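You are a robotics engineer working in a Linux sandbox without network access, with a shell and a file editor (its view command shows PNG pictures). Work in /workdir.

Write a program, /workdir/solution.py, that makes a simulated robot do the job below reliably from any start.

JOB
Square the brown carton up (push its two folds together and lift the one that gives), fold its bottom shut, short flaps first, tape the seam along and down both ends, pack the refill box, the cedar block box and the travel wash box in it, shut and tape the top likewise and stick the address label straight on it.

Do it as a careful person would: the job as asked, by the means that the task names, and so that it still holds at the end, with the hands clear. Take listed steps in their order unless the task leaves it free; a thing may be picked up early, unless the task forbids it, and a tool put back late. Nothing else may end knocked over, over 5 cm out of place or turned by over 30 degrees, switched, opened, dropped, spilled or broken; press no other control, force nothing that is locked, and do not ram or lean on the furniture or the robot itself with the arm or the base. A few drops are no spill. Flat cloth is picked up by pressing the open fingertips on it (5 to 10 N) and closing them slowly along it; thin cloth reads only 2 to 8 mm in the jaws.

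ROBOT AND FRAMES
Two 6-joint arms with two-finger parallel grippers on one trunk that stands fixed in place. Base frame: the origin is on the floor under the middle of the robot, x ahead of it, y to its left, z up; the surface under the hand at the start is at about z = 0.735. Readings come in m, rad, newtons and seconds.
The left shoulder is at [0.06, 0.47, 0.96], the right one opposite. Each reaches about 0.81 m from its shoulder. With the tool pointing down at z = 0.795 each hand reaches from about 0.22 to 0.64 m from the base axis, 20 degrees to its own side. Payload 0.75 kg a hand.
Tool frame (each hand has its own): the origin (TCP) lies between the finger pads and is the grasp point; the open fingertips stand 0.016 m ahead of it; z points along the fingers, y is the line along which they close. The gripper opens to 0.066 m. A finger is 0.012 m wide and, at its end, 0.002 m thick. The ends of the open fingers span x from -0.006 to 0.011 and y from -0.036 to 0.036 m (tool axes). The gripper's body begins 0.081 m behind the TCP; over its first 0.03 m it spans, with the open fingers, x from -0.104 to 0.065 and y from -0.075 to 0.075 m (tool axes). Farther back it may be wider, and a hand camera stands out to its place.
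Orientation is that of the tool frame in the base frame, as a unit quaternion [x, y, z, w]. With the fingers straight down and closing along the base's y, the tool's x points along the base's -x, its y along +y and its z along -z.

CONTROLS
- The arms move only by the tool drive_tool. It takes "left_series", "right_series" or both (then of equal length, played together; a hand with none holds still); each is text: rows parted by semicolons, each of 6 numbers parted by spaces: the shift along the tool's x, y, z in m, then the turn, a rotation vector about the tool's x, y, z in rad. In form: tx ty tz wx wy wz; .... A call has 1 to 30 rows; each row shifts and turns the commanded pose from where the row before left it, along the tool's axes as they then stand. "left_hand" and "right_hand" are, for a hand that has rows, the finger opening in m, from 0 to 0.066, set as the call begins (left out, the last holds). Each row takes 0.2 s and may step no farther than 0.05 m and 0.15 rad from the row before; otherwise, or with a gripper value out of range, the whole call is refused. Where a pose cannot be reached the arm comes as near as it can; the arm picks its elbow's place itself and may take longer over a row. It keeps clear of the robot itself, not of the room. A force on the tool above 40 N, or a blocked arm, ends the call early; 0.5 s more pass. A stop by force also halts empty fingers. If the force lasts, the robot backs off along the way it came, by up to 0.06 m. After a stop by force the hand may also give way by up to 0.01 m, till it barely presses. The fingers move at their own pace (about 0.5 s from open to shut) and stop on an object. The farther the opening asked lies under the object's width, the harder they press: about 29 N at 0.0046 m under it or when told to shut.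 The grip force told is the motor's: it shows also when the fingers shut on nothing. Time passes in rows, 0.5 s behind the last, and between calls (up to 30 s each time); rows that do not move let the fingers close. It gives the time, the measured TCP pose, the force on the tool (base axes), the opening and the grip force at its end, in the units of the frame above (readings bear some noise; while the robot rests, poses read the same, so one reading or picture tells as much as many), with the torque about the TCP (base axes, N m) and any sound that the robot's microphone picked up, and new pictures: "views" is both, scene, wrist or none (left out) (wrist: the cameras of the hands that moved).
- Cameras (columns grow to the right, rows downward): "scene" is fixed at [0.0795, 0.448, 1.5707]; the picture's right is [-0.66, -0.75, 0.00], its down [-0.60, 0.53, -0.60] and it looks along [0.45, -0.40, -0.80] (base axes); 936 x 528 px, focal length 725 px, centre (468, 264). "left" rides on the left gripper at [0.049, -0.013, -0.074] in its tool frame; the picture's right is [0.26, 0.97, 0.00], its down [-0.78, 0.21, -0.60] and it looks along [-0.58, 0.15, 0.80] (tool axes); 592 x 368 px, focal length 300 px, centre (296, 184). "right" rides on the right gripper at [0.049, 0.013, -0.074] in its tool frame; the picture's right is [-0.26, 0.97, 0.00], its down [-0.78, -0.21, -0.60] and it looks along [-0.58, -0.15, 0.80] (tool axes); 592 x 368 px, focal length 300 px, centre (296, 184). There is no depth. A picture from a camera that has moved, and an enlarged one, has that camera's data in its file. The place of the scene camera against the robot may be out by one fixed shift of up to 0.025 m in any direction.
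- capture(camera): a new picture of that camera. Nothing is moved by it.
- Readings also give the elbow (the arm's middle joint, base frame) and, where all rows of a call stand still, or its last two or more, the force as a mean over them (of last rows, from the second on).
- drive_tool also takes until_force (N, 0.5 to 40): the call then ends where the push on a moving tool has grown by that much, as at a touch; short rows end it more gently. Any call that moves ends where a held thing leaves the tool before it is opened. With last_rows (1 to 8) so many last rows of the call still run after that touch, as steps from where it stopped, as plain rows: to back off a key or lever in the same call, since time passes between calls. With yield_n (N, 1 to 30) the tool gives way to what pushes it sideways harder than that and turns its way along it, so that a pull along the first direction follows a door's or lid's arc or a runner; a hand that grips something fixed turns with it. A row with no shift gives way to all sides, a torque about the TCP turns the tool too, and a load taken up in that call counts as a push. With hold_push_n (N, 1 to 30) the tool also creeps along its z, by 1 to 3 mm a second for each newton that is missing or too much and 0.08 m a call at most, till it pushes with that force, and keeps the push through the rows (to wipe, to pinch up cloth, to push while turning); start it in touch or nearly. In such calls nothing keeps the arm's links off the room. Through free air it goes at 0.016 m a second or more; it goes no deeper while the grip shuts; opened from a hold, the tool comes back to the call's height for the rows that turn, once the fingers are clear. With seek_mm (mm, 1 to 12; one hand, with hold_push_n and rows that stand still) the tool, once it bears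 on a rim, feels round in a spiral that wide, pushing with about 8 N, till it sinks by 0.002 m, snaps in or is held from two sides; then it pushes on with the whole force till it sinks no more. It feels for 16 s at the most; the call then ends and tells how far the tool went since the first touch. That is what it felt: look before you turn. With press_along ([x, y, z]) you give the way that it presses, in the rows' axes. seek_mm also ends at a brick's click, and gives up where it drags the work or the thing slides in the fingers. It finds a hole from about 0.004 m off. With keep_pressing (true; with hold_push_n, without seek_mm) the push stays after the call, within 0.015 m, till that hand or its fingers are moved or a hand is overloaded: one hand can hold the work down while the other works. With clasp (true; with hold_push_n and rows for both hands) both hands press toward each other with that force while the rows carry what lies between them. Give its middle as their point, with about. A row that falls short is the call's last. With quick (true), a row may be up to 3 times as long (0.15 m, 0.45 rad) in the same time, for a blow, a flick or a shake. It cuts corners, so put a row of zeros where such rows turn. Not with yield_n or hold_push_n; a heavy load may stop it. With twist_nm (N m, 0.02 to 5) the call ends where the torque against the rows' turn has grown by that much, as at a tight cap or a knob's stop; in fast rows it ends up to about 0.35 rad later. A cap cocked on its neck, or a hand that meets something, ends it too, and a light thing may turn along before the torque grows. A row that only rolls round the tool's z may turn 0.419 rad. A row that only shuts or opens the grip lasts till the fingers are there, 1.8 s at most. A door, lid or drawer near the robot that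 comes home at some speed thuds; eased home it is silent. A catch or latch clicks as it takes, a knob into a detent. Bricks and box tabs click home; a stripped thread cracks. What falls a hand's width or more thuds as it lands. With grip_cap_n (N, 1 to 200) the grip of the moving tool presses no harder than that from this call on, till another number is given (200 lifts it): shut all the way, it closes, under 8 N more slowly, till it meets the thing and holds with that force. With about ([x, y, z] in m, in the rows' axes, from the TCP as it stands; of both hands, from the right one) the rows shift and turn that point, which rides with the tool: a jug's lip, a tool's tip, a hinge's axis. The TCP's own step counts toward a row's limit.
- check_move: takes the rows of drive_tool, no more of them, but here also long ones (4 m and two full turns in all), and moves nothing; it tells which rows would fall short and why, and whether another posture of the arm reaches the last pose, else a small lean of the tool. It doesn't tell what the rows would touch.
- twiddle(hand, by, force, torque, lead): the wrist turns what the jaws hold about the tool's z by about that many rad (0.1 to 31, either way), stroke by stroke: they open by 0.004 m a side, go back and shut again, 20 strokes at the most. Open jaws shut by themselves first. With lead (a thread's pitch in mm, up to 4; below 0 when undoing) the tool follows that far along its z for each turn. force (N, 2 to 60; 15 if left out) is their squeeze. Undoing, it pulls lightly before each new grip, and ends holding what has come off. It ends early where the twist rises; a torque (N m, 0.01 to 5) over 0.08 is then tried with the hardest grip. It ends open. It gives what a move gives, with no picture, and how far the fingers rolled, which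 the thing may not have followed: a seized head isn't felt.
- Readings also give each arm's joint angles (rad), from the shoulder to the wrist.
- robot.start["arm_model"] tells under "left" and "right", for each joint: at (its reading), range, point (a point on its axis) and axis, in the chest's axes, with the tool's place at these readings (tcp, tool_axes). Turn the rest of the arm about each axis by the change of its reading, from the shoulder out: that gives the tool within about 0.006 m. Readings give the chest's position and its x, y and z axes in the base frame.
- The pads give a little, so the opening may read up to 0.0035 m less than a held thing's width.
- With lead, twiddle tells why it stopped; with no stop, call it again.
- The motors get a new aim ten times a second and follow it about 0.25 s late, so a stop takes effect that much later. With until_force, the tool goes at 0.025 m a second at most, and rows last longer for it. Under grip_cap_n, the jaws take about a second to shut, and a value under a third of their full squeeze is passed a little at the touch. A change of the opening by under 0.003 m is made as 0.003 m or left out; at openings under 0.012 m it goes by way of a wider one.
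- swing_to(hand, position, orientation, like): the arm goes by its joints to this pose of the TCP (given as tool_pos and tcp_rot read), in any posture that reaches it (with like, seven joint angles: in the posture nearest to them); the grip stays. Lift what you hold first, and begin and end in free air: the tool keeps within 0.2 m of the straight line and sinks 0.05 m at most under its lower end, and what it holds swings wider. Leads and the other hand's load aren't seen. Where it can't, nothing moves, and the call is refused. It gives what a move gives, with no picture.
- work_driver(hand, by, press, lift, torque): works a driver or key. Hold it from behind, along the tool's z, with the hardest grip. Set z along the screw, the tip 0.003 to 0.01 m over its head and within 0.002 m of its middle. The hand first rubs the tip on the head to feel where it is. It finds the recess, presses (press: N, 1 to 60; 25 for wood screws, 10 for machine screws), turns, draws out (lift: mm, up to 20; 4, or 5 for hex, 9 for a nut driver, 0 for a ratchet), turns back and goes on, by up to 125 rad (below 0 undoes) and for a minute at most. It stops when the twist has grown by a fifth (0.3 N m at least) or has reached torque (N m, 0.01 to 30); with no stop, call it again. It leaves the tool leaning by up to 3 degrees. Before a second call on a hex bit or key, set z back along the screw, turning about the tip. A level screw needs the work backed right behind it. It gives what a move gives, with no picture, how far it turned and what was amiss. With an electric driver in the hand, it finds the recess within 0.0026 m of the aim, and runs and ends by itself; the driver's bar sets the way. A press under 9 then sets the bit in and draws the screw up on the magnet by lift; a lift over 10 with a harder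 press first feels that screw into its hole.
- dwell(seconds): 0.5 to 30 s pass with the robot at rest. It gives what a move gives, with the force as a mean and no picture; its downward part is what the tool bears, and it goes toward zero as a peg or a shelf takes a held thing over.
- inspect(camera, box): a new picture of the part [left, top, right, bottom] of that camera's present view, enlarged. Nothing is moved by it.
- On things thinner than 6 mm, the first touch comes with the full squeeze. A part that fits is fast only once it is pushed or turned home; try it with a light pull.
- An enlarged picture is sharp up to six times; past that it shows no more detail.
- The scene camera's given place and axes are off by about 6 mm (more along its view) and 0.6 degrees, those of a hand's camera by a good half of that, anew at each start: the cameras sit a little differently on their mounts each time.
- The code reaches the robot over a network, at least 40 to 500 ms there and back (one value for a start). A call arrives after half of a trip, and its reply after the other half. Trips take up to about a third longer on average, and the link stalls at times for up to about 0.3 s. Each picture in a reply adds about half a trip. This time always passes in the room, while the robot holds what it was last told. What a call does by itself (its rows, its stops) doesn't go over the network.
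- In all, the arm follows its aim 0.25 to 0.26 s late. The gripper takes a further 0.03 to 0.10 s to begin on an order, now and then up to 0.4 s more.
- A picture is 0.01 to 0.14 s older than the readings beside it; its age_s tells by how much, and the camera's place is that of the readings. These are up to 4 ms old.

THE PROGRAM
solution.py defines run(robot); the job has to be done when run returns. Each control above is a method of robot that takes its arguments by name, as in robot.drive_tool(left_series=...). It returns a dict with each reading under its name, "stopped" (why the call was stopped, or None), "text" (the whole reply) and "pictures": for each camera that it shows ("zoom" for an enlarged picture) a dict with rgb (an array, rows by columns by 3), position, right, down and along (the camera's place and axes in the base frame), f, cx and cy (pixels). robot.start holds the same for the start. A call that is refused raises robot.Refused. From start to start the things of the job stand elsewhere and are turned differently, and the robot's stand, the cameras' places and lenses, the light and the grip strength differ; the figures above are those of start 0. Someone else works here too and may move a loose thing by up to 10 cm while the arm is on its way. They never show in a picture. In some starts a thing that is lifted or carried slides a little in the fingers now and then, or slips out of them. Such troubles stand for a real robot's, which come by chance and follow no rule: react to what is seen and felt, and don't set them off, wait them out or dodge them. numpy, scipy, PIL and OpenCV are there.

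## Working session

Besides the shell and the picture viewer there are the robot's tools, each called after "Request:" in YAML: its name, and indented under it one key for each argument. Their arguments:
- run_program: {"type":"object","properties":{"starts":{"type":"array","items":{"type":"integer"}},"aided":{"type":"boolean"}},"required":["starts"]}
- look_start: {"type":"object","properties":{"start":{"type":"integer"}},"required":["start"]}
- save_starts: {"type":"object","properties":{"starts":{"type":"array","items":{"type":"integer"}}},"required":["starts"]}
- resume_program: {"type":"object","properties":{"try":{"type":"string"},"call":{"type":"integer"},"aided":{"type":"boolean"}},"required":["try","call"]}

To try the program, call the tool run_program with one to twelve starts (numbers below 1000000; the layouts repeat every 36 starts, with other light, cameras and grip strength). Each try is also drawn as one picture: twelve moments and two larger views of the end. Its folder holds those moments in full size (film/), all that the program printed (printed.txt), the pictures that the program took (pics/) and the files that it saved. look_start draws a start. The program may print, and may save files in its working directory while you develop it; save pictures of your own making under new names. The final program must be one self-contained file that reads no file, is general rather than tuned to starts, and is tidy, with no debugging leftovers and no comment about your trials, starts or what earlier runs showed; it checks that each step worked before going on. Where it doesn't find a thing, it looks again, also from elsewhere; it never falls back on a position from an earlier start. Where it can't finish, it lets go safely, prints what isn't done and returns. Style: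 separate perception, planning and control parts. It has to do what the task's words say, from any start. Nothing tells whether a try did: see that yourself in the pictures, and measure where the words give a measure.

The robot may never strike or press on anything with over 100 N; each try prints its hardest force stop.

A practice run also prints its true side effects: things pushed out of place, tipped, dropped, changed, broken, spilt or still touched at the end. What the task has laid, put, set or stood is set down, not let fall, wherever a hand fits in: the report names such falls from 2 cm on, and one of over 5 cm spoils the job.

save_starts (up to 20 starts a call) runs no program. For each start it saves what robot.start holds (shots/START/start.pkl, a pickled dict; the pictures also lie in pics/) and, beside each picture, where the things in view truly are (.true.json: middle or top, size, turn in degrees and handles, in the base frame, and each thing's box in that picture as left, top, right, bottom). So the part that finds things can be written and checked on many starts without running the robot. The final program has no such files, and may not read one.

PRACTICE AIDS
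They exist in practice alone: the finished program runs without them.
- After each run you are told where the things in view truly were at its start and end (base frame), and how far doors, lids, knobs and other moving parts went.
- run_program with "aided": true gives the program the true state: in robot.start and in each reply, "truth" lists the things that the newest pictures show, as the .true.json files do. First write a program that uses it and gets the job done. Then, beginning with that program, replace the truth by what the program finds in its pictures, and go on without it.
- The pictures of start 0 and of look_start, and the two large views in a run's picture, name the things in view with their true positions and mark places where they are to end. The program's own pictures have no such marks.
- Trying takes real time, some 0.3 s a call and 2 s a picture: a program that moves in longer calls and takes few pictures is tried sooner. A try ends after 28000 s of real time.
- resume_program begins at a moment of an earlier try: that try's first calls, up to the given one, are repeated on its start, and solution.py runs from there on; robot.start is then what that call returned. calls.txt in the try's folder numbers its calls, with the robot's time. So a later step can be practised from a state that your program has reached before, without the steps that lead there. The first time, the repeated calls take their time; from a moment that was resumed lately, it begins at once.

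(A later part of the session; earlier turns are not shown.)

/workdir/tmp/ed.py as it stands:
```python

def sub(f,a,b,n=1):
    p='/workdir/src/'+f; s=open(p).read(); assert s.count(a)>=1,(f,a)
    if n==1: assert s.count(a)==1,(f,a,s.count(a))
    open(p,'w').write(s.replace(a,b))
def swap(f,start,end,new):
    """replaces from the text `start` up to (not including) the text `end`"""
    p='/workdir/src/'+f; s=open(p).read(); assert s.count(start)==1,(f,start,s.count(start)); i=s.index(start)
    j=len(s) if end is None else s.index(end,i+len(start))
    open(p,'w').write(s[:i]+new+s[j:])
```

```bash
cd /workdir && cat build.py && cat tmp/t_drop.py && (timeout 570 python3 dev/fake.py 2>&1 | tail -50 | cut -c1-200)
```

```text
"""build.py final | build.py dev [to=STEP] [resume=RUN:STEP] [test=FILE] [pics=1]"""
import glob,sys,re,os,pickle
def source(upto='z',dev=False):
    s=''.join(open(f).read() for f in sorted(glob.glob('/workdir/src/[a-z]_*.py')) if f.split('/')[-1][0]<=upto).rstrip()+'\n'
    return s if dev else re.sub(r'(?m)^ *dev(_\w+)?\(.*\n','',s)
if __name__=='__main__':
    s=source(); open('/workdir/dev/core.py','w').write(s)
    if sys.argv[1]=='dev':
        o=dict(a.split('=') for a in sys.argv[2:])
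        s=source(dev=True)+f'\n\nOPT={o!r}\n'+open('/workdir/dev/shim.py').read()
        if 'test' in o: s+='\n'+open(o['test']).read()
        if 'resume' in o:
            for r,k in (x.split(':') for x in o['resume'].split(',')): print('resume',r,'call',open(f'/workdir/runs/{r}/state{k}.txt').read())
    open('/workdir/solution.py','w').write(s)
    compile(s,'solution.py','exec'); print('built',len(s.split('\n')),'lines')
def test(job,steps):
    rnd=np.random.default_rng(int(1e4*abs(SPY.start['pictures']['scene']['position'][0])))
    c=job.control
    def truth(n):
        SPY.capture(camera='scene'); t=SPY.truth.get(TN.get(n,n)); log(SPY.n,'TRUTH',n,t and (t['centre'],t['yaw'],t['tilt'],t['at']-SPY.n)); return t
    def recover(n,then):
        job.withdraw(); truth(n); save(f'T{SPY.n}',STEP[0]+1)
        for _ in range(3):
            try: job.look_again(); then(); break
            except Failed as e: dev_trouble(str(e)); job.withdraw()
        t=truth(n); print('after',n,t and (t['centre'],t['yaw'],t['tilt']))
    def drop_gun(roll,height):
        def f():
            a=job.arms['right']; job.take_gun(); c.shift('right',height*Z)
            g=compose(a.aim,GUN_IN_HAND); mid=vec(0.36,-0.33,a.aim.p[2]); R=turn(rnd.uniform(-.6,.6)*Z)@turn(np.radians(roll)*unit(flat(g.R[:,0])))
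            try: c.travel('right',Pose(mid,R@a.aim.R))
            except Failed as e: log('no travel',e)
            a.carry(None); job.world.lose('gun',a.tips); c.grip('right',WIDE_OPEN,6); log('DROP gun',roll,height)
            recover('gun',lambda:None)
        return f
    def drop_box(name,roll):
        def f():
            a=job.arms['left']; hold=job.layout.packing_hold(name)
            if not job.take_box(name,'left',*hold): return
            s=job.site('flat carton'); p=s.at(LEFT_FOLD+rnd.uniform(-.03,.02),rnd.uniform(-.1,.1),0.13)
            c.travel('left',Pose(p,slanted(heading(rnd.uniform(-1.2,0.3)),20)@spin(0,np.radians(roll))))
            a.carry(None); job.world.lose(name,a.tips); c.grip('left',WIDE_OPEN,4); log('DROP',name,roll)
            recover(name,job.make_room)
        return f
    n=list(BOX_SIZES); k=rnd.integers(3)
    return steps[:2]+[('box',drop_box(n[k],50)),('box',drop_box(n[k-1],0)),('gun',drop_gun(rnd.choice([-70,70]),0.14)),('gun',drop_gun(rnd.choice([-45,45,0]),0.28))]
0 gun [-10.  -0.  87.] calls 528 t 885 cpu 17 survey/survey_views/look/travel r reach -0.598; stand_up l thing 0.002; fold_short_flaps/push_short_flaps arms 0.008; e/run_tape/tape_seam/roll_on_top/rol
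1 gun [ 0. -0.  0.] calls 525 t 895 cpu 15 fold_short_flaps/push_short_flaps arms 0.008; e/run_tape/tape_seam/roll_on_top/roll_to arms 0.010; tape/run_tape/tape_seam/roll_to r reach -0.606; tape/run_t
2 gun [ 0. -0. 87.] calls 525 t 890 cpu 16 fold_short_flaps/push_short_flaps arms 0.008; e/run_tape/tape_seam/roll_on_top/roll_to arms 0.010; tape/run_tape/tape_seam/roll_to r reach -0.606; tape/run_t
3 gun [ 0. -0.  0.] calls 503 t 847 cpu 16 fold_short_flaps/push_short_flaps arms 0.008; e/run_tape/tape_seam/roll_on_top/roll_to arms 0.010; tape/run_tape/tape_seam/roll_to r reach -0.606; tape/run_t
4 gun [ 0. -0.  0.] calls 524 t 890 cpu 18 fold_short_flaps/push_short_flaps arms 0.008; e/run_tape/tape_seam/roll_on_top/roll_to arms 0.010; tape/run_tape/tape_seam/roll_to r reach -0.606; tape/run_t
5 gun [ 0. -0.  0.] calls 511 t 865 cpu 17 fold_short_flaps/push_short_flaps arms 0.008; e/run_tape/tape_seam/roll_on_top/roll_to arms 0.010; tape/run_tape/tape_seam/roll_to r reach -0.606; tape/run_t
6 gun [ 0. -0.  0.] calls 503 t 852 cpu 15 fold_short_flaps/push_short_flaps arms 0.008; e/run_tape/tape_seam/roll_on_top/roll_to arms 0.010; tape/run_tape/tape_seam/roll_to r reach -0.606; tape/run_t
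7 gun [ 0. -0.  0.] calls 514 t 860 cpu 17 fold_short_flaps/push_short_flaps arms 0.008; e/run_tape/tape_seam/roll_on_top/roll_to arms 0.010; tape/run_tape/tape_seam/roll_to r reach -0.606; tape/run_t
8 gun [ 0. -0.  0.] calls 503 t 848 cpu 14 fold_short_flaps/push_short_flaps arms 0.008; e/run_tape/tape_seam/roll_on_top/roll_to arms 0.010; tape/run_tape/tape_seam/roll_to r reach -0.606; tape/run_t
9 gun [ 0. -0.  0.] calls 501 t 843 cpu 16 fold_short_flaps/push_short_flaps arms 0.008; e/run_tape/tape_seam/roll_on_top/roll_to arms 0.010; tape/run_tape/tape_seam/roll_to r reach -0.606; tape/run_t
10 gun [ 0. -0.  0.] calls 503 t 853 cpu 14 fold_short_flaps/push_short_flaps arms 0.008; e/run_tape/tape_seam/roll_on_top/roll_to arms 0.010; tape/run_tape/tape_seam/roll_to r reach -0.606; tape/run_
11 gun [ 0. -0.  0.] calls 499 t 836 cpu 14 fold_short_flaps/push_short_flaps arms 0.008; e/run_tape/tape_seam/roll_on_top/roll_to arms 0.010; tape/run_tape/tape_seam/roll_to r reach -0.606; tape/run_
12 gun [ 0. -0.  0.] calls 493 t 838 cpu 15 fold_short_flaps/push_short_flaps arms 0.008; e/run_tape/tape_seam/roll_on_top/roll_to arms 0.010; tape/run_tape/tape_seam/roll_to r reach -0.606; tape/run_
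13 gun [ 0. -0.  0.] calls 502 t 845 cpu 11 fold_short_flaps/push_short_flaps arms 0.008; e/run_tape/tape_seam/roll_on_top/roll_to arms 0.010; tape/run_tape/tape_seam/roll_to r reach -0.606; tape/run_
14 gun [ 0. -0. 87.] calls 526 t 891 cpu 12 fold_short_flaps/push_short_flaps arms 0.008; e/run_tape/tape_seam/roll_on_top/roll_to arms 0.010; tape/run_tape/tape_seam/roll_to r reach -0.606; tape/run_
15 gun [ 0. -0.  0.] calls 516 t 870 cpu 11 stand_up l thing -0.008; fold_short_flaps/push_short_flaps arms 0.008; e/run_tape/tape_seam/roll_on_top/roll_to arms 0.010; tape/run_tape/tape_seam/roll_to 
16 gun [ 0. -0.  0.] calls 524 t 866 cpu 12 stand_up l thing -0.006; fold_short_flaps/push_short_flaps arms 0.008; e/run_tape/tape_seam/roll_on_top/roll_to arms 0.010; tape/run_tape/tape_seam/roll_to 
17 gun [ 0. -0.  0.] calls 512 t 861 cpu 15 fold_short_flaps/push_short_flaps arms 0.008; e/run_tape/tape_seam/roll_on_top/roll_to arms 0.010; tape/run_tape/tape_seam/roll_to r reach -0.606; tape/run_
18 gun [ 0. -0.  0.] calls 503 t 857 cpu 12 fold_short_flaps/push_short_flaps arms 0.008; e/run_tape/tape_seam/roll_on_top/roll_to arms 0.010; tape/run_tape/tape_seam/roll_to r reach -0.606; tape/run_
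19 gun [ 0. -0.  0.] calls 504 t 849 cpu 12 fold_short_flaps/push_short_flaps arms 0.008; e/run_tape/tape_seam/roll_on_top/roll_to arms 0.010; tape/run_tape/tape_seam/roll_to r reach -0.606; tape/run_
20 gun [ 0. -0.  0.] calls 493 t 844 cpu 12 fold_short_flaps/push_short_flaps arms 0.008; e/run_tape/tape_seam/roll_on_top/roll_to arms 0.010; tape/run_tape/tape_seam/roll_to r reach -0.606; tape/run_
21 gun [ 0. -0.  0.] calls 502 t 846 cpu 14 fold_short_flaps/push_short_flaps arms 0.008; e/run_tape/tape_seam/roll_on_top/roll_to arms 0.010; tape/run_tape/tape_seam/roll_to r reach -0.606; tape/run_
22 gun [ 0. -0.  0.] calls 517 t 890 cpu 12 fold_short_flaps/push_short_flaps arms 0.008; e/run_tape/tape_seam/roll_on_top/roll_to arms 0.010; tape/run_tape/tape_seam/roll_to r reach -0.606; tape/run_
23 gun [ 0. -0.  0.] calls 494 t 843 cpu 12 fold_short_flaps/push_short_flaps arms 0.008; e/run_tape/tape_seam/roll_on_top/roll_to arms 0.010; tape/run_tape/tape_seam/roll_to r reach -0.606; tape/run_
24 gun [ 0. -0.  0.] calls 511 t 873 cpu 12 fold_short_flaps/push_short_flaps arms 0.008; e/run_tape/tape_seam/roll_on_top/roll_to arms 0.010; tape/run_tape/tape_seam/roll_to r reach -0.606; tape/run_
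25 gun [ 0. -0.  0.] calls 501 t 844 cpu 12 fold_short_flaps/push_short_flaps arms 0.008; e/run_tape/tape_seam/roll_on_top/roll_to arms 0.010; tape/run_tape/tape_seam/roll_to r reach -0.606; tape/run_
26 gun [ 0. -0.  0.] calls 508 t 863 cpu 12 fold_short_flaps/push_short_flaps arms 0.008; e/run_tape/tape_seam/roll_on_top/roll_to arms 0.010; tape/run_tape/tape_seam/roll_to r reach -0.606; tape/run_
27 gun [ 0. -0.  0.] calls 520 t 880 cpu 14 fold_short_flaps/push_short_flaps arms 0.008; tape/fetch_gun r platform -0.016; tape/fetch_gun/travel r platform 0.005; e/run_tape/tape_seam/roll_on_top/rol
28 gun [ 0. -0.  0.] calls 506 t 852 cpu 12 fold_short_flaps/push_short_flaps arms 0.008; e/run_tape/tape_seam/roll_on_top/roll_to arms 0.010; tape/run_tape/tape_seam/roll_to r reach -0.606; tape/run_
29 gun [ 0. -0.  0.] calls 494 t 834 cpu 12 stand_up l thing -0.010; fold_short_flaps/push_short_flaps arms 0.008; e/run_tape/tape_seam/roll_on_top/roll_to arms 0.010; tape/run_tape/tape_seam/roll_to 
30 gun [ 0. -0.  0.] calls 511 t 862 cpu 13 fold_short_flaps/push_short_flaps arms 0.008; e/run_tape/tape_seam/roll_on_top/roll_to arms 0.010; tape/run_tape/tape_seam/roll_to r reach -0.606; tape/run_
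31 gun [ 0. -0.  0.] calls 516 t 862 cpu 12 fold_short_flaps/push_short_flaps arms 0.008; e/run_tape/tape_seam/roll_on_top/roll_to arms 0.010; tape/run_tape/tape_seam/roll_to r reach -0.606; tape/run_
32 gun [ 0. -0.  0.] calls 503 t 851 cpu 13 fold_short_flaps/push_short_flaps arms 0.008; e/run_tape/tape_seam/roll_on_top/roll_to arms 0.010; tape/run_tape/tape_seam/roll_to r reach -0.606; tape/run_
33 gun [ 0. -0.  0.] calls 501 t 846 cpu 12 stand_up l thing 0.004; fold_short_flaps/push_short_flaps arms 0.008; e/run_tape/tape_seam/roll_on_top/roll_to arms 0.010; tape/run_tape/tape_seam/roll_to r
34 gun [ 0. -0.  0.] calls 481 t 817 cpu 12 fold_short_flaps/push_short_flaps arms 0.008; e/run_tape/tape_seam/roll_on_top/roll_to arms 0.010; tape/run_tape/tape_seam/roll_to r reach -0.606; tape/run_
35 gun [ 0. -0.  0.] calls 514 t 867 cpu 13 fold_short_flaps/push_short_flaps arms 0.008; e/run_tape/tape_seam/roll_on_top/roll_to arms 0.010; tape/run_tape/tape_seam/roll_to r reach -0.606; tape/run_
```

```bash
cd /workdir && cat src/e_poses.py
```

```text
# ----------------------------------------------------------------------------
# Planning: hand poses for each piece of work
# ----------------------------------------------------------------------------
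DOWN = frame(-Z, -X)
PARKED = {"left": Pose(vec(0.27, 0.6, 1.08), DOWN), "right": Pose(vec(0.26, -0.55, 1.1), DOWN)}
# Where the standing carton is worked on (x, y, yaw): both arms reach all of its seam there.
WORK_SPOT = {"bottom up": vec(0.345, -0.035, np.radians(-34.5)), "upright": vec(0.355, 0, np.radians(-33))}
LEFT_FOLD, RIGHT_FOLD = -0.11, 0.26
ROLLER_IN_HAND = GUN_IN_HAND.p + GUN_IN_HAND.R @ GUN_ROLLER
GUN_BALLS = [np.r_[GUN_IN_HAND.p + GUN_IN_HAND.R @ vec(x, y, 0), radius] for x, y, radius in (
    (0.035, 0.01, 0.062), (0.1, -0.02, 0.042), (0.135, -0.045, 0.036), (-0.125, -0.017, 0.03))]
GUN_HANDLE = 0.023

# How the gun is held by the end of its handle, so that it can hang: the tool's lean, and which way it faces.
Hang = namedtuple("Hang", "lean side")
HANG_POINT, HANG_LENGTH = vec(-0.122, -0.017, 0), 0.2755
HANGING_BALLS = (0.06, 0.05), (0.15, 0.08), (0.235, 0.055)

# How a box is held: the tool's lean along it and across it, how far the tips are behind its middle, and its rise.
Grasp = namedtuple("Grasp", "lean roll offset rise", defaults=(0,))
MOVING_GRASPS = sorted((Grasp(lean, roll, 0) for lean in range(-35, 56, 5) for roll in range(-20, 21, 5)),
                       key=lambda grasp: abs(grasp.lean - 15) + 2.5 * abs(grasp.roll))
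# How a box goes in: its grasp, the place of the gripper's rail along the carton, and the boxes that it rests on.
Packing = namedtuple("Packing", "grasp rail upon")
PACKING = {"refill box": Packing(Grasp(-5, 0, -0.025), -0.022, ()),
           "travel wash box": Packing(Grasp(22, 0, 0.008), 0.012, ()),
           "cedar block box": Packing(Grasp(15, 0, 0), -0.028, ("refill box", "travel wash box"))}
# How the label is taken: the tool's pitch, which of its sides is up, and the wrist's posture.
LabelHold = namedtuple("LabelHold", "pitch side flipped")
LABEL_DEPTH, LABEL_LIFT, LABEL_ACROSS = 0.019, 0.1, -0.033


def chisel(inward, tilt, x_near, lean=0):
    """Points down and by `tilt` along `inward`, closes in that plane, and leans toward its x by `lean`."""
    side = np.cross(Z, inward)
    return frame(swing(-Z, inward, tilt), side * np.sign(side @ x_near)) @ spin(1, -np.radians(lean))


def slanted(forward, lean):
    """Points down and by `lean` along `forward`, and closes across that plane."""
    return frame(swing(-Z, forward, lean), -forward)


def backed_off(pose, distance):
    return shifted(pose, -distance * pose.R[:, 2])


def box_pose(state, grasp):
    """The tool's pose on a box that lies at (x, y, yaw)."""
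    forward, roll = heading(state[2]), np.radians(grasp.roll)
    tips = vec(state[0], state[1], TABLE + 0.014 + 0.012 * abs(np.sin(roll)) + grasp.rise) - grasp.offset * forward
    return tips_at(tips, slanted(forward, grasp.lean) @ spin(0, roll))


def gun_grasp(place, lean=35):
    """The tool's pose on the handle of the lying gun."""
    forward = place.R[:, 0]
    pointing = swing(-Z, forward, lean)
    return Pose(place.p + place.R @ vec(-0.058, -0.017, GUN_HEIGHT) + 0.008 * pointing, frame(pointing, forward))


def hang_grasp(gun, hold, raised=0):
    """The tool's pose on the end of the handle of a gun with these axes, which is raised about its other end."""
    forward = unit(flat(gun.R[:, 0]))
    arc = HANG_LENGTH * (swing(-forward, Z, raised) + forward) + GUN_HEIGHT * (swing(Z, forward, raised) - Z)
    return Pose(gun.p + gun.R @ HANG_POINT + arc, frame(swing(-Z, forward, hold.lean), hold.side * forward))


def label_grasp(place, hold, depth, height):
    """The tool's pose with its tips `depth` past the free edge of the label and `height` over it."""
    forward, side = place.R[:, 0], place.R[:, 1]
    tips = place.p + (depth - LABEL_SIZE[0] / 2) * forward + (LABEL_HEIGHT + height) * Z
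    return tips_at(tips, frame(swing(forward, -Z, hold.pitch), -hold.side * side))


class Site:
    """The carton's axes on the table, and hand poses that are given in them."""

    def __init__(self, state, stance="lying"):
        self.state, self.stance = vec(*state[:3]), stance
        self.centre, self.along = vec(state[0], state[1], TABLE), heading(state[2])
        self.across = np.cross(Z, self.along)
        self.short_hinge = carton_middle(stance) + SHORT_HINGE
        self.long_hinge = carton_middle(stance) + LONG_HINGE
        self.top = self.long_hinge + CARD

    def at(self, along, across, height):
        return self.centre + along * self.along + across * self.across + height * Z

    def local(self, point):
        return (point - self.centre) @ np.column_stack([self.along, self.across, Z])

    def area(self, along, across):
        return np.array([self.at(a, b, 0) for a in along for b in across])

    def solid(self):
        """The standing carton, with its long flaps half shut, as an obstacle."""
        half = vec(HALF_LENGTH + CARD, HALF_WIDTH + CARD, self.top + 0.05)
        return Obstacle(Pose(self.centre, spin(2, self.state[2])), -half, half)

    def toward(self, other, share):
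        return Site(self.state + share * (other.state - self.state), self.stance)

    def drag_finger(self, hand, height):
        """The shut fingers on top of the flat carton, near the fold on their own side."""
        tips = self.at(LEFT_FOLD + 0.03 if hand == "left" else RIGHT_FOLD - 0.03, -0.045, height)
        return tips_at(tips, slanted(unit(flat(tips - SHOULDER[hand])), 8))

    def fold_finger(self, hand, along, height, tilt=25):
        """On a fold of the flat carton: the shut left fingers, or the outer one of the open right hand."""
        inward = -MIRROR[hand] * self.along
        spread = WIDE_OPEN / 2 * swing(inward, Z, tilt) * (hand == "right")
        return tips_at(self.at(along, 0, height) + spread, chisel(inward, tilt, -X))

    def flap_pinch(self, hinge, pitch, lean=28):
        """On the middle of a long flap that points to the robot at a pitch of 0, and up at 90."""
        to_hinge = swing(self.across, -Z, pitch)
        return Pose(hinge - 0.053 * to_hinge, frame(swing(to_hinge, self.along, lean), -self.along))

    def short_flap_pad(self, hand, angle, radius, gap, tilt, opening):
        """The pad of the outer finger on the outside of a short flap that is folded by `angle`."""
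        inward = -MIRROR[hand] * self.along
        pad = (self.at(MIRROR[hand] * (HALF_LENGTH + CARD / 2), 0, self.short_hinge)
               + radius * swing(Z, inward, angle) + gap * swing(-inward, Z, angle))
        return tips_at(pad + opening / 2 * swing(inward, Z, tilt), self.over_end(hand, tilt))

    def over_end(self, hand, tilt):
        return chisel(-MIRROR[hand] * self.along, tilt, -MIRROR[hand] * self.across, 13 * (hand == "right"))

    def astride_end(self, hand, inset, height):
        """The open fingers astride an end wall."""
        tips = self.at(MIRROR[hand] * (HALF_LENGTH + CARD / 2 - inset), 0.012, self.short_hinge + height)
        return tips_at(tips, self.over_end(hand, 0))

    def end_pinch(self, side, angle):
        """On the near end of the front (-1) or back (1) long flap, which is folded by `angle`."""
        flap = swing(Z, -side * self.across, angle)
        tips = self.at(0.021 - HALF_LENGTH, side * (HALF_WIDTH + CARD / 2), self.long_hinge) + 0.05 * flap
        return tips_at(tips, frame(swing(-flap, self.along, 67), flap))

    def long_flap_press(self, side, angle, height=0.0):
        """The shut right fingers on the front (-1) or back (1) long flap."""
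        inward = -side * self.across
        tips = (self.at(0.03, side * HALF_WIDTH, self.long_hinge + height) + 0.055 * swing(Z, inward, angle)
                + CARD * swing(-inward, Z, angle))
        return tips_at(tips, chisel(self.across, 12, self.along, 5))

    def astride_seam(self, along, across, height, lean=35):
        """The left hand from the near end, one finger on each long flap."""
        return tips_at(self.at(along, across, self.top + height), frame(swing(-Z, self.along, lean), self.along))

    def side_hold(self, along, across, height):
        """The left hand from behind the carton, out of the tape gun's way."""
        return tips_at(self.at(along, across, self.top + height), frame(swing(-Z, -self.across, 45), Z))

    def roller(self, gun, along, height, lean, roll=0):
        """The hand that holds the gun, with the roller over the seam; the handle leans back by `lean`."""
        forward, back = swing(-Z, -self.along, lean), swing(self.along, -Z, lean)
        orientation = turn(np.radians(roll) * back) @ frame(np.cross(forward, back), forward) @ gun.R.T
        return Pose(self.at(along, 0, self.top + height) - orientation @ (gun.p + gun.R @ GUN_ROLLER), orientation)

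    def clasp(self, hand, height, turned, gap=0.0):
        """Shut fingers on the middle of a long wall, rolled with the carton."""
        inward = MIRROR[hand] * self.across
        roll = np.radians(MIRROR[hand] * (turned + (88 if hand == "left" else -92)))
        return tips_at(self.at(0, 0, height) - (HALF_WIDTH + CARD + gap) * inward,
                       frame(swing(inward, -Z, 10), -Z) @ spin(2, roll))

    def inside(self, slew, lean, along, height):
        """The left hand along the open carton's diagonal, given by the middle of the gripper's rail."""
        orientation = slanted(swing(self.along, -self.across, slew), lean)
        return Pose(self.at(along, 0, height) + 0.091 * orientation[:, 2], orientation)

    def label_hold(self, hold, along, height):
        """The right hand with the label over the front flap; it is centred at an `along` of zero."""
        tips = self.at(along + LABEL_SIZE[0] / 2 - LABEL_DEPTH, LABEL_ACROSS, self.top + height)
        return tips_at(tips, frame(swing(-self.along, -Z, 28), hold.side * self.across))


class Layout:
    """Decides where the things have to lie for the work, and how to take them."""

    def __init__(self, world, planner):
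        self.world, self.estimate, self.planner = world, world.estimate, planner

    def others(self, *names):
        return [self.world.corners(name) for name in sorted(self.world.known.difference(names))]

    def gun_place(self, home):
        """The place nearest to its home where the gun can be taken beside the standing carton."""
        stance = "upright" if self.world.carton.stance == "upright" else "bottom up"
        obstacles = self.planner.obstacles(["gun", "carton"]) + [Site(WORK_SPOT[stance], stance).solid()]
        gun, others = tape_gun(), self.others("gun", "carton", "flat carton")
        shifts = itertools.product(np.arange(-0.06, 0.061, 0.01), np.arange(-0.1, 0.011, 0.01),
                                   np.radians(np.arange(-15, 16, 5)))
        for shift in sorted(shifts, key=lambda shift: np.linalg.norm(vec(1, 1, 0.15) * shift)):
            state = home + shift
            corners, moved = gun.corners(state), np.linalg.norm(shift) > 1e-3
            if moved and (corners[:, 0].min() < TABLE_NEAR_EDGE or corners[:, 1].min() < -0.67
                          or min(footprint_gap(corners, other) for other in others) < 0.02):
                continue
            if self.planner.can_take("right", gun_grasp(gun.pose(state)), 0.055, obstacles[1:], 0.015):
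                return state
        return home

    def can_take_gun(self):
        """Whether the gun lies so that it can be taken in the way in which it is used."""
        gun, pose = self.world.things["gun"], gun_grasp(self.world.place("gun"))
        return gun.level and gun.rest == 0 and all(
            self.planner.can_take("right", shifted(pose, lift * Z), 0.055, self.planner.obstacles(["gun"])[1:], 0.008)
            for lift in (0, 0.06, 0.17))

    def hang_holds(self, place):
        """The hold for lifting the fallen gun by its handle's end, the lift, and the hold for laying it at a place."""
        obstacles, gun = self.planner.obstacles(["gun"]), self.world.things["gun"]
        here, there = gun.own_axes(self.estimate["gun"]), tape_gun().own_axes(place)
        leans, inward = (0, 15, -15, 30, -30, 45, -45), unit(flat(SHOULDER["right"] - here.p))

        def free(poses):
            joints = np.array([postures("right", pose)[0] for pose in poses])
            return np.abs(np.diff(joints, axis=0)).max() < 1.5 and all(
                self.planner.can_take("right", pose, 0.05, obstacles) for pose in poses)

        for pull, lean, side in itertools.product((0, 0.08, 0.16), leans, (1, -1)):
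            take, lift = Hang(lean, side), 0.34 * Z + pull * inward
            if free([shifted(hang_grasp(here, take), share * lift) for share in np.linspace(0, 1, 5)]):
                for lay in (Hang(lean, side * np.sign(here.R[2, 2])) for lean in leans):
                    if free([shifted(hang_grasp(there, lay, 90), 0.05 * Z)]
                            + [hang_grasp(there, lay, angle) for angle in range(90, -1, -18)]):
                        return take, lift, lay
        raise Failed("the tape gun lies out of reach")

    def toppling(self):
        """The hand, and its poses, for pushing the gun over from its edge; onto its proper side if there is room."""
        gun = self.world.things["gun"].own_axes(self.estimate["gun"])
        obstacles, top = self.planner.obstacles(["gun"]), gun.p + gun.R @ GUN_ROLL + 0.028 * Z
        for side, hand, lean, slew in itertools.product((-1, 1), HANDS[::-1], (0, 20, 40), (0, 0.8, -0.8, 1.6, -1.6)):
            way = side * unit(flat(gun.R[:, 2]))
            orientation = slanted(heading(bearing(top - SHOULDER[hand]) + slew), lean)
            poses = [tips_at(top + along * way + lift * Z, orientation)
                     for along, lift in ((-0.06, 0.08), (-0.06, 0), (0.035, 0), (0.02, 0.08))]
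            if all(self.planner.can_take(hand, pose, 0, obstacles) for pose in poses) and all(
                    footprint_gap(self.world.corners("gun") + 0.07 * way, other) > 0 for other in self.others("gun")):
                return hand, poses
        raise Failed("the tape gun stands where it cannot be pushed over")

    def label_hold(self):
        """The flattest way of taking the label that leaves the hand room and lets it reach the carton."""
        obstacles, place = self.planner.obstacles(["label"]), self.world.place("label")
        site = Site(self.estimate["carton"], "upright")

        def merit(hold):
            stops = ((-0.02, 0.06), (-0.015, 0.01), (LABEL_DEPTH, 0), (0, LABEL_LIFT))
            poses = [label_grasp(place, hold, *stop) for stop in stops]
            joints = np.array([postures("right", pose)[hold.flipped] for pose in poses])
            sticking = postures("right", site.label_hold(hold, 0, 0.01))[0]
            free = min(room("right", *arm_balls("right", joints, 0.02), obstacles).min(), 0.012)
            margin = min(joint_margin(joints), joint_margin(sticking), np.abs(joints[:, 4]).min(), 0.25)
            return 100 * free + 10 * margin - 0.01 * hold.pitch - 0.1 * hold.flipped + 0.02 * hold.side

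        return max((LabelHold(*hold) for hold in itertools.product(range(16, 37, 4), (1, -1), (0, 1))), key=merit)

    def flat_place(self):
        """The nearest place for the flat carton at which both hands can work on its folds."""
        here, gun = self.estimate["flat carton"], self.world.corners("gun")
        places = [vec(*place) for place in itertools.product(
            np.arange(0.4, 0.461, 0.01), np.arange(0.03, 0.151, 0.01), np.radians(np.arange(-98, -83, 2)))]
        places.sort(key=lambda place: np.linalg.norm(vec(1, 1, 0.2) * (place - here)))
        obstacles = self.planner.obstacles(["flat carton", *BOX_SIZES])[len(FURNITURE):]
        for place in places:
            site = Site(place)
            finger = postures("right", site.fold_finger("right", RIGHT_FOLD + 0.016, 0))[0]
            if (footprint_gap(site.area((0, RIGHT_FOLD), (-0.14, 0.14)), gun) > 0.015
                    and room("right", *arm_balls("right", finger, WIDE_OPEN), obstacles) > 0.004):
                return place
        return places[0]

    def work_areas(self):
        """The parts of the table that have to be free of boxes, each with its margin."""
        upright = Site(WORK_SPOT["upright"])
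        areas = [(Site(spot).area((-0.113, 0.113), (-0.078, 0.078)), 0.04) for spot in WORK_SPOT.values()]
        areas.append((upright.area((-0.04, 0.04), (0, 0.2)), 0.02))
        if "flat carton" in self.world.known:
            place = self.flat_place()
            swept = np.vstack([self.world.corners("flat carton"), self.world.things["flat carton"].corners(place)])
            areas += [(swept, 0.012), (Site(place).area((LEFT_FOLD - 0.08, 0), (-0.035, 0.035)), 0.01)]
        return areas

    def in_the_way(self, name):
        corners = self.world.corners(name)
        return any(footprint_gap(corners, area) < margin for area, margin in self.work_areas())

    def box_holds(self, hand, state, grasps, obstacles):
        """The box's states, seen from either end, and the grasps in which a hand can take it."""
        for grasp in grasps:
            ends = [state + vec(0, 0, half) for half in (0, np.pi)]
            for end in sorted(ends, key=lambda end: abs(postures(hand, box_pose(end, grasp))[0][5])):
                pose = box_pose(end, grasp)
                if all(self.planner.can_take(hand, shifted(pose, lift * Z), WIDE_OPEN, obstacles)
                       for lift in (0, 0.06)):
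                    yield end, grasp

    def packing_obstacles(self, name):
        if "carton" in self.world.known:
            return self.planner.obstacles([name])
        return self.planner.obstacles([name, "flat carton"]) + [Site(WORK_SPOT["upright"], "upright").solid()]

    def packing_hold(self, name):
        grasps = [PACKING[name].grasp] * self.world.things[name].level
        return next(self.box_holds("left", self.estimate[name], grasps, self.packing_obstacles(name)), None)

    def box_move(self, name):
        """The hand, the box's state, the grasp and the new place for carrying a box elsewhere."""
        obstacles = self.planner.obstacles([name])
        grasps = [grasp._replace(rise=self.world.things[name].rise) for grasp in MOVING_GRASPS]
        for hand in HANDS:
            holds = list(self.box_holds(hand, self.estimate[name], grasps, obstacles))
            for end, grasp in holds[::len(holds) // 10 + 1]:
                place = self.box_place(name, hand, end, grasp._replace(rise=0))
                if place is not None:
                    return hand, end, grasp, place
        raise Failed(f"there is no way to move the {name}")

    def box_place(self, name, hand, state, grasp):
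        """A free place for a box: one to pack it from, or one to pass it on to the left hand."""
        obstacles, box = self.planner.obstacles([name]), self.world.things[name]
        if hand == "left":
            areas = self.work_areas() + [(corners, 0.04) for corners in self.others(name, "flat carton")]
            next_grasps, next_obstacles = [PACKING[name].grasp], self.packing_obstacles(name)
        else:
            areas = [(corners, 0.005) for corners in self.others(name)]
            next_grasps, next_obstacles = MOVING_GRASPS[::3], obstacles
        places = [vec(*place) for place in itertools.product(
            np.arange(0.3, 0.61, 0.02), np.arange(-0.1, 0.51, 0.02), np.radians(np.arange(-120, 121, 15)))]
        for place in sorted(places, key=lambda place: np.linalg.norm(place[:2] - state[:2])
                            + 0.05 * abs(wrap(place[2] - state[2]))):
            corners, outward = box.corners(place), unit(flat(place - SHOULDER["left"]))
            if (corners[:, 0].min() > TABLE_NEAR_EDGE + 0.025
                    and all(footprint_gap(corners, area) > margin + 0.015 for area, margin in areas)
                    and all(self.planner.can_take(hand, shifted(box_pose(place, grasp), lift * Z), WIDE_OPEN, obstacles)
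                            for lift in (0, 0.06))
                    and all(any(self.box_holds("left", place + spare * outward, next_grasps, next_obstacles))
                            for spare in (0.015, -0.015))):
                return place
        return None
```

```bash
cd /workdir && rm -rf bak/src_g && cp -r src bak/src_g && python3 build.py dev
```

```text
built 3100 lines
```

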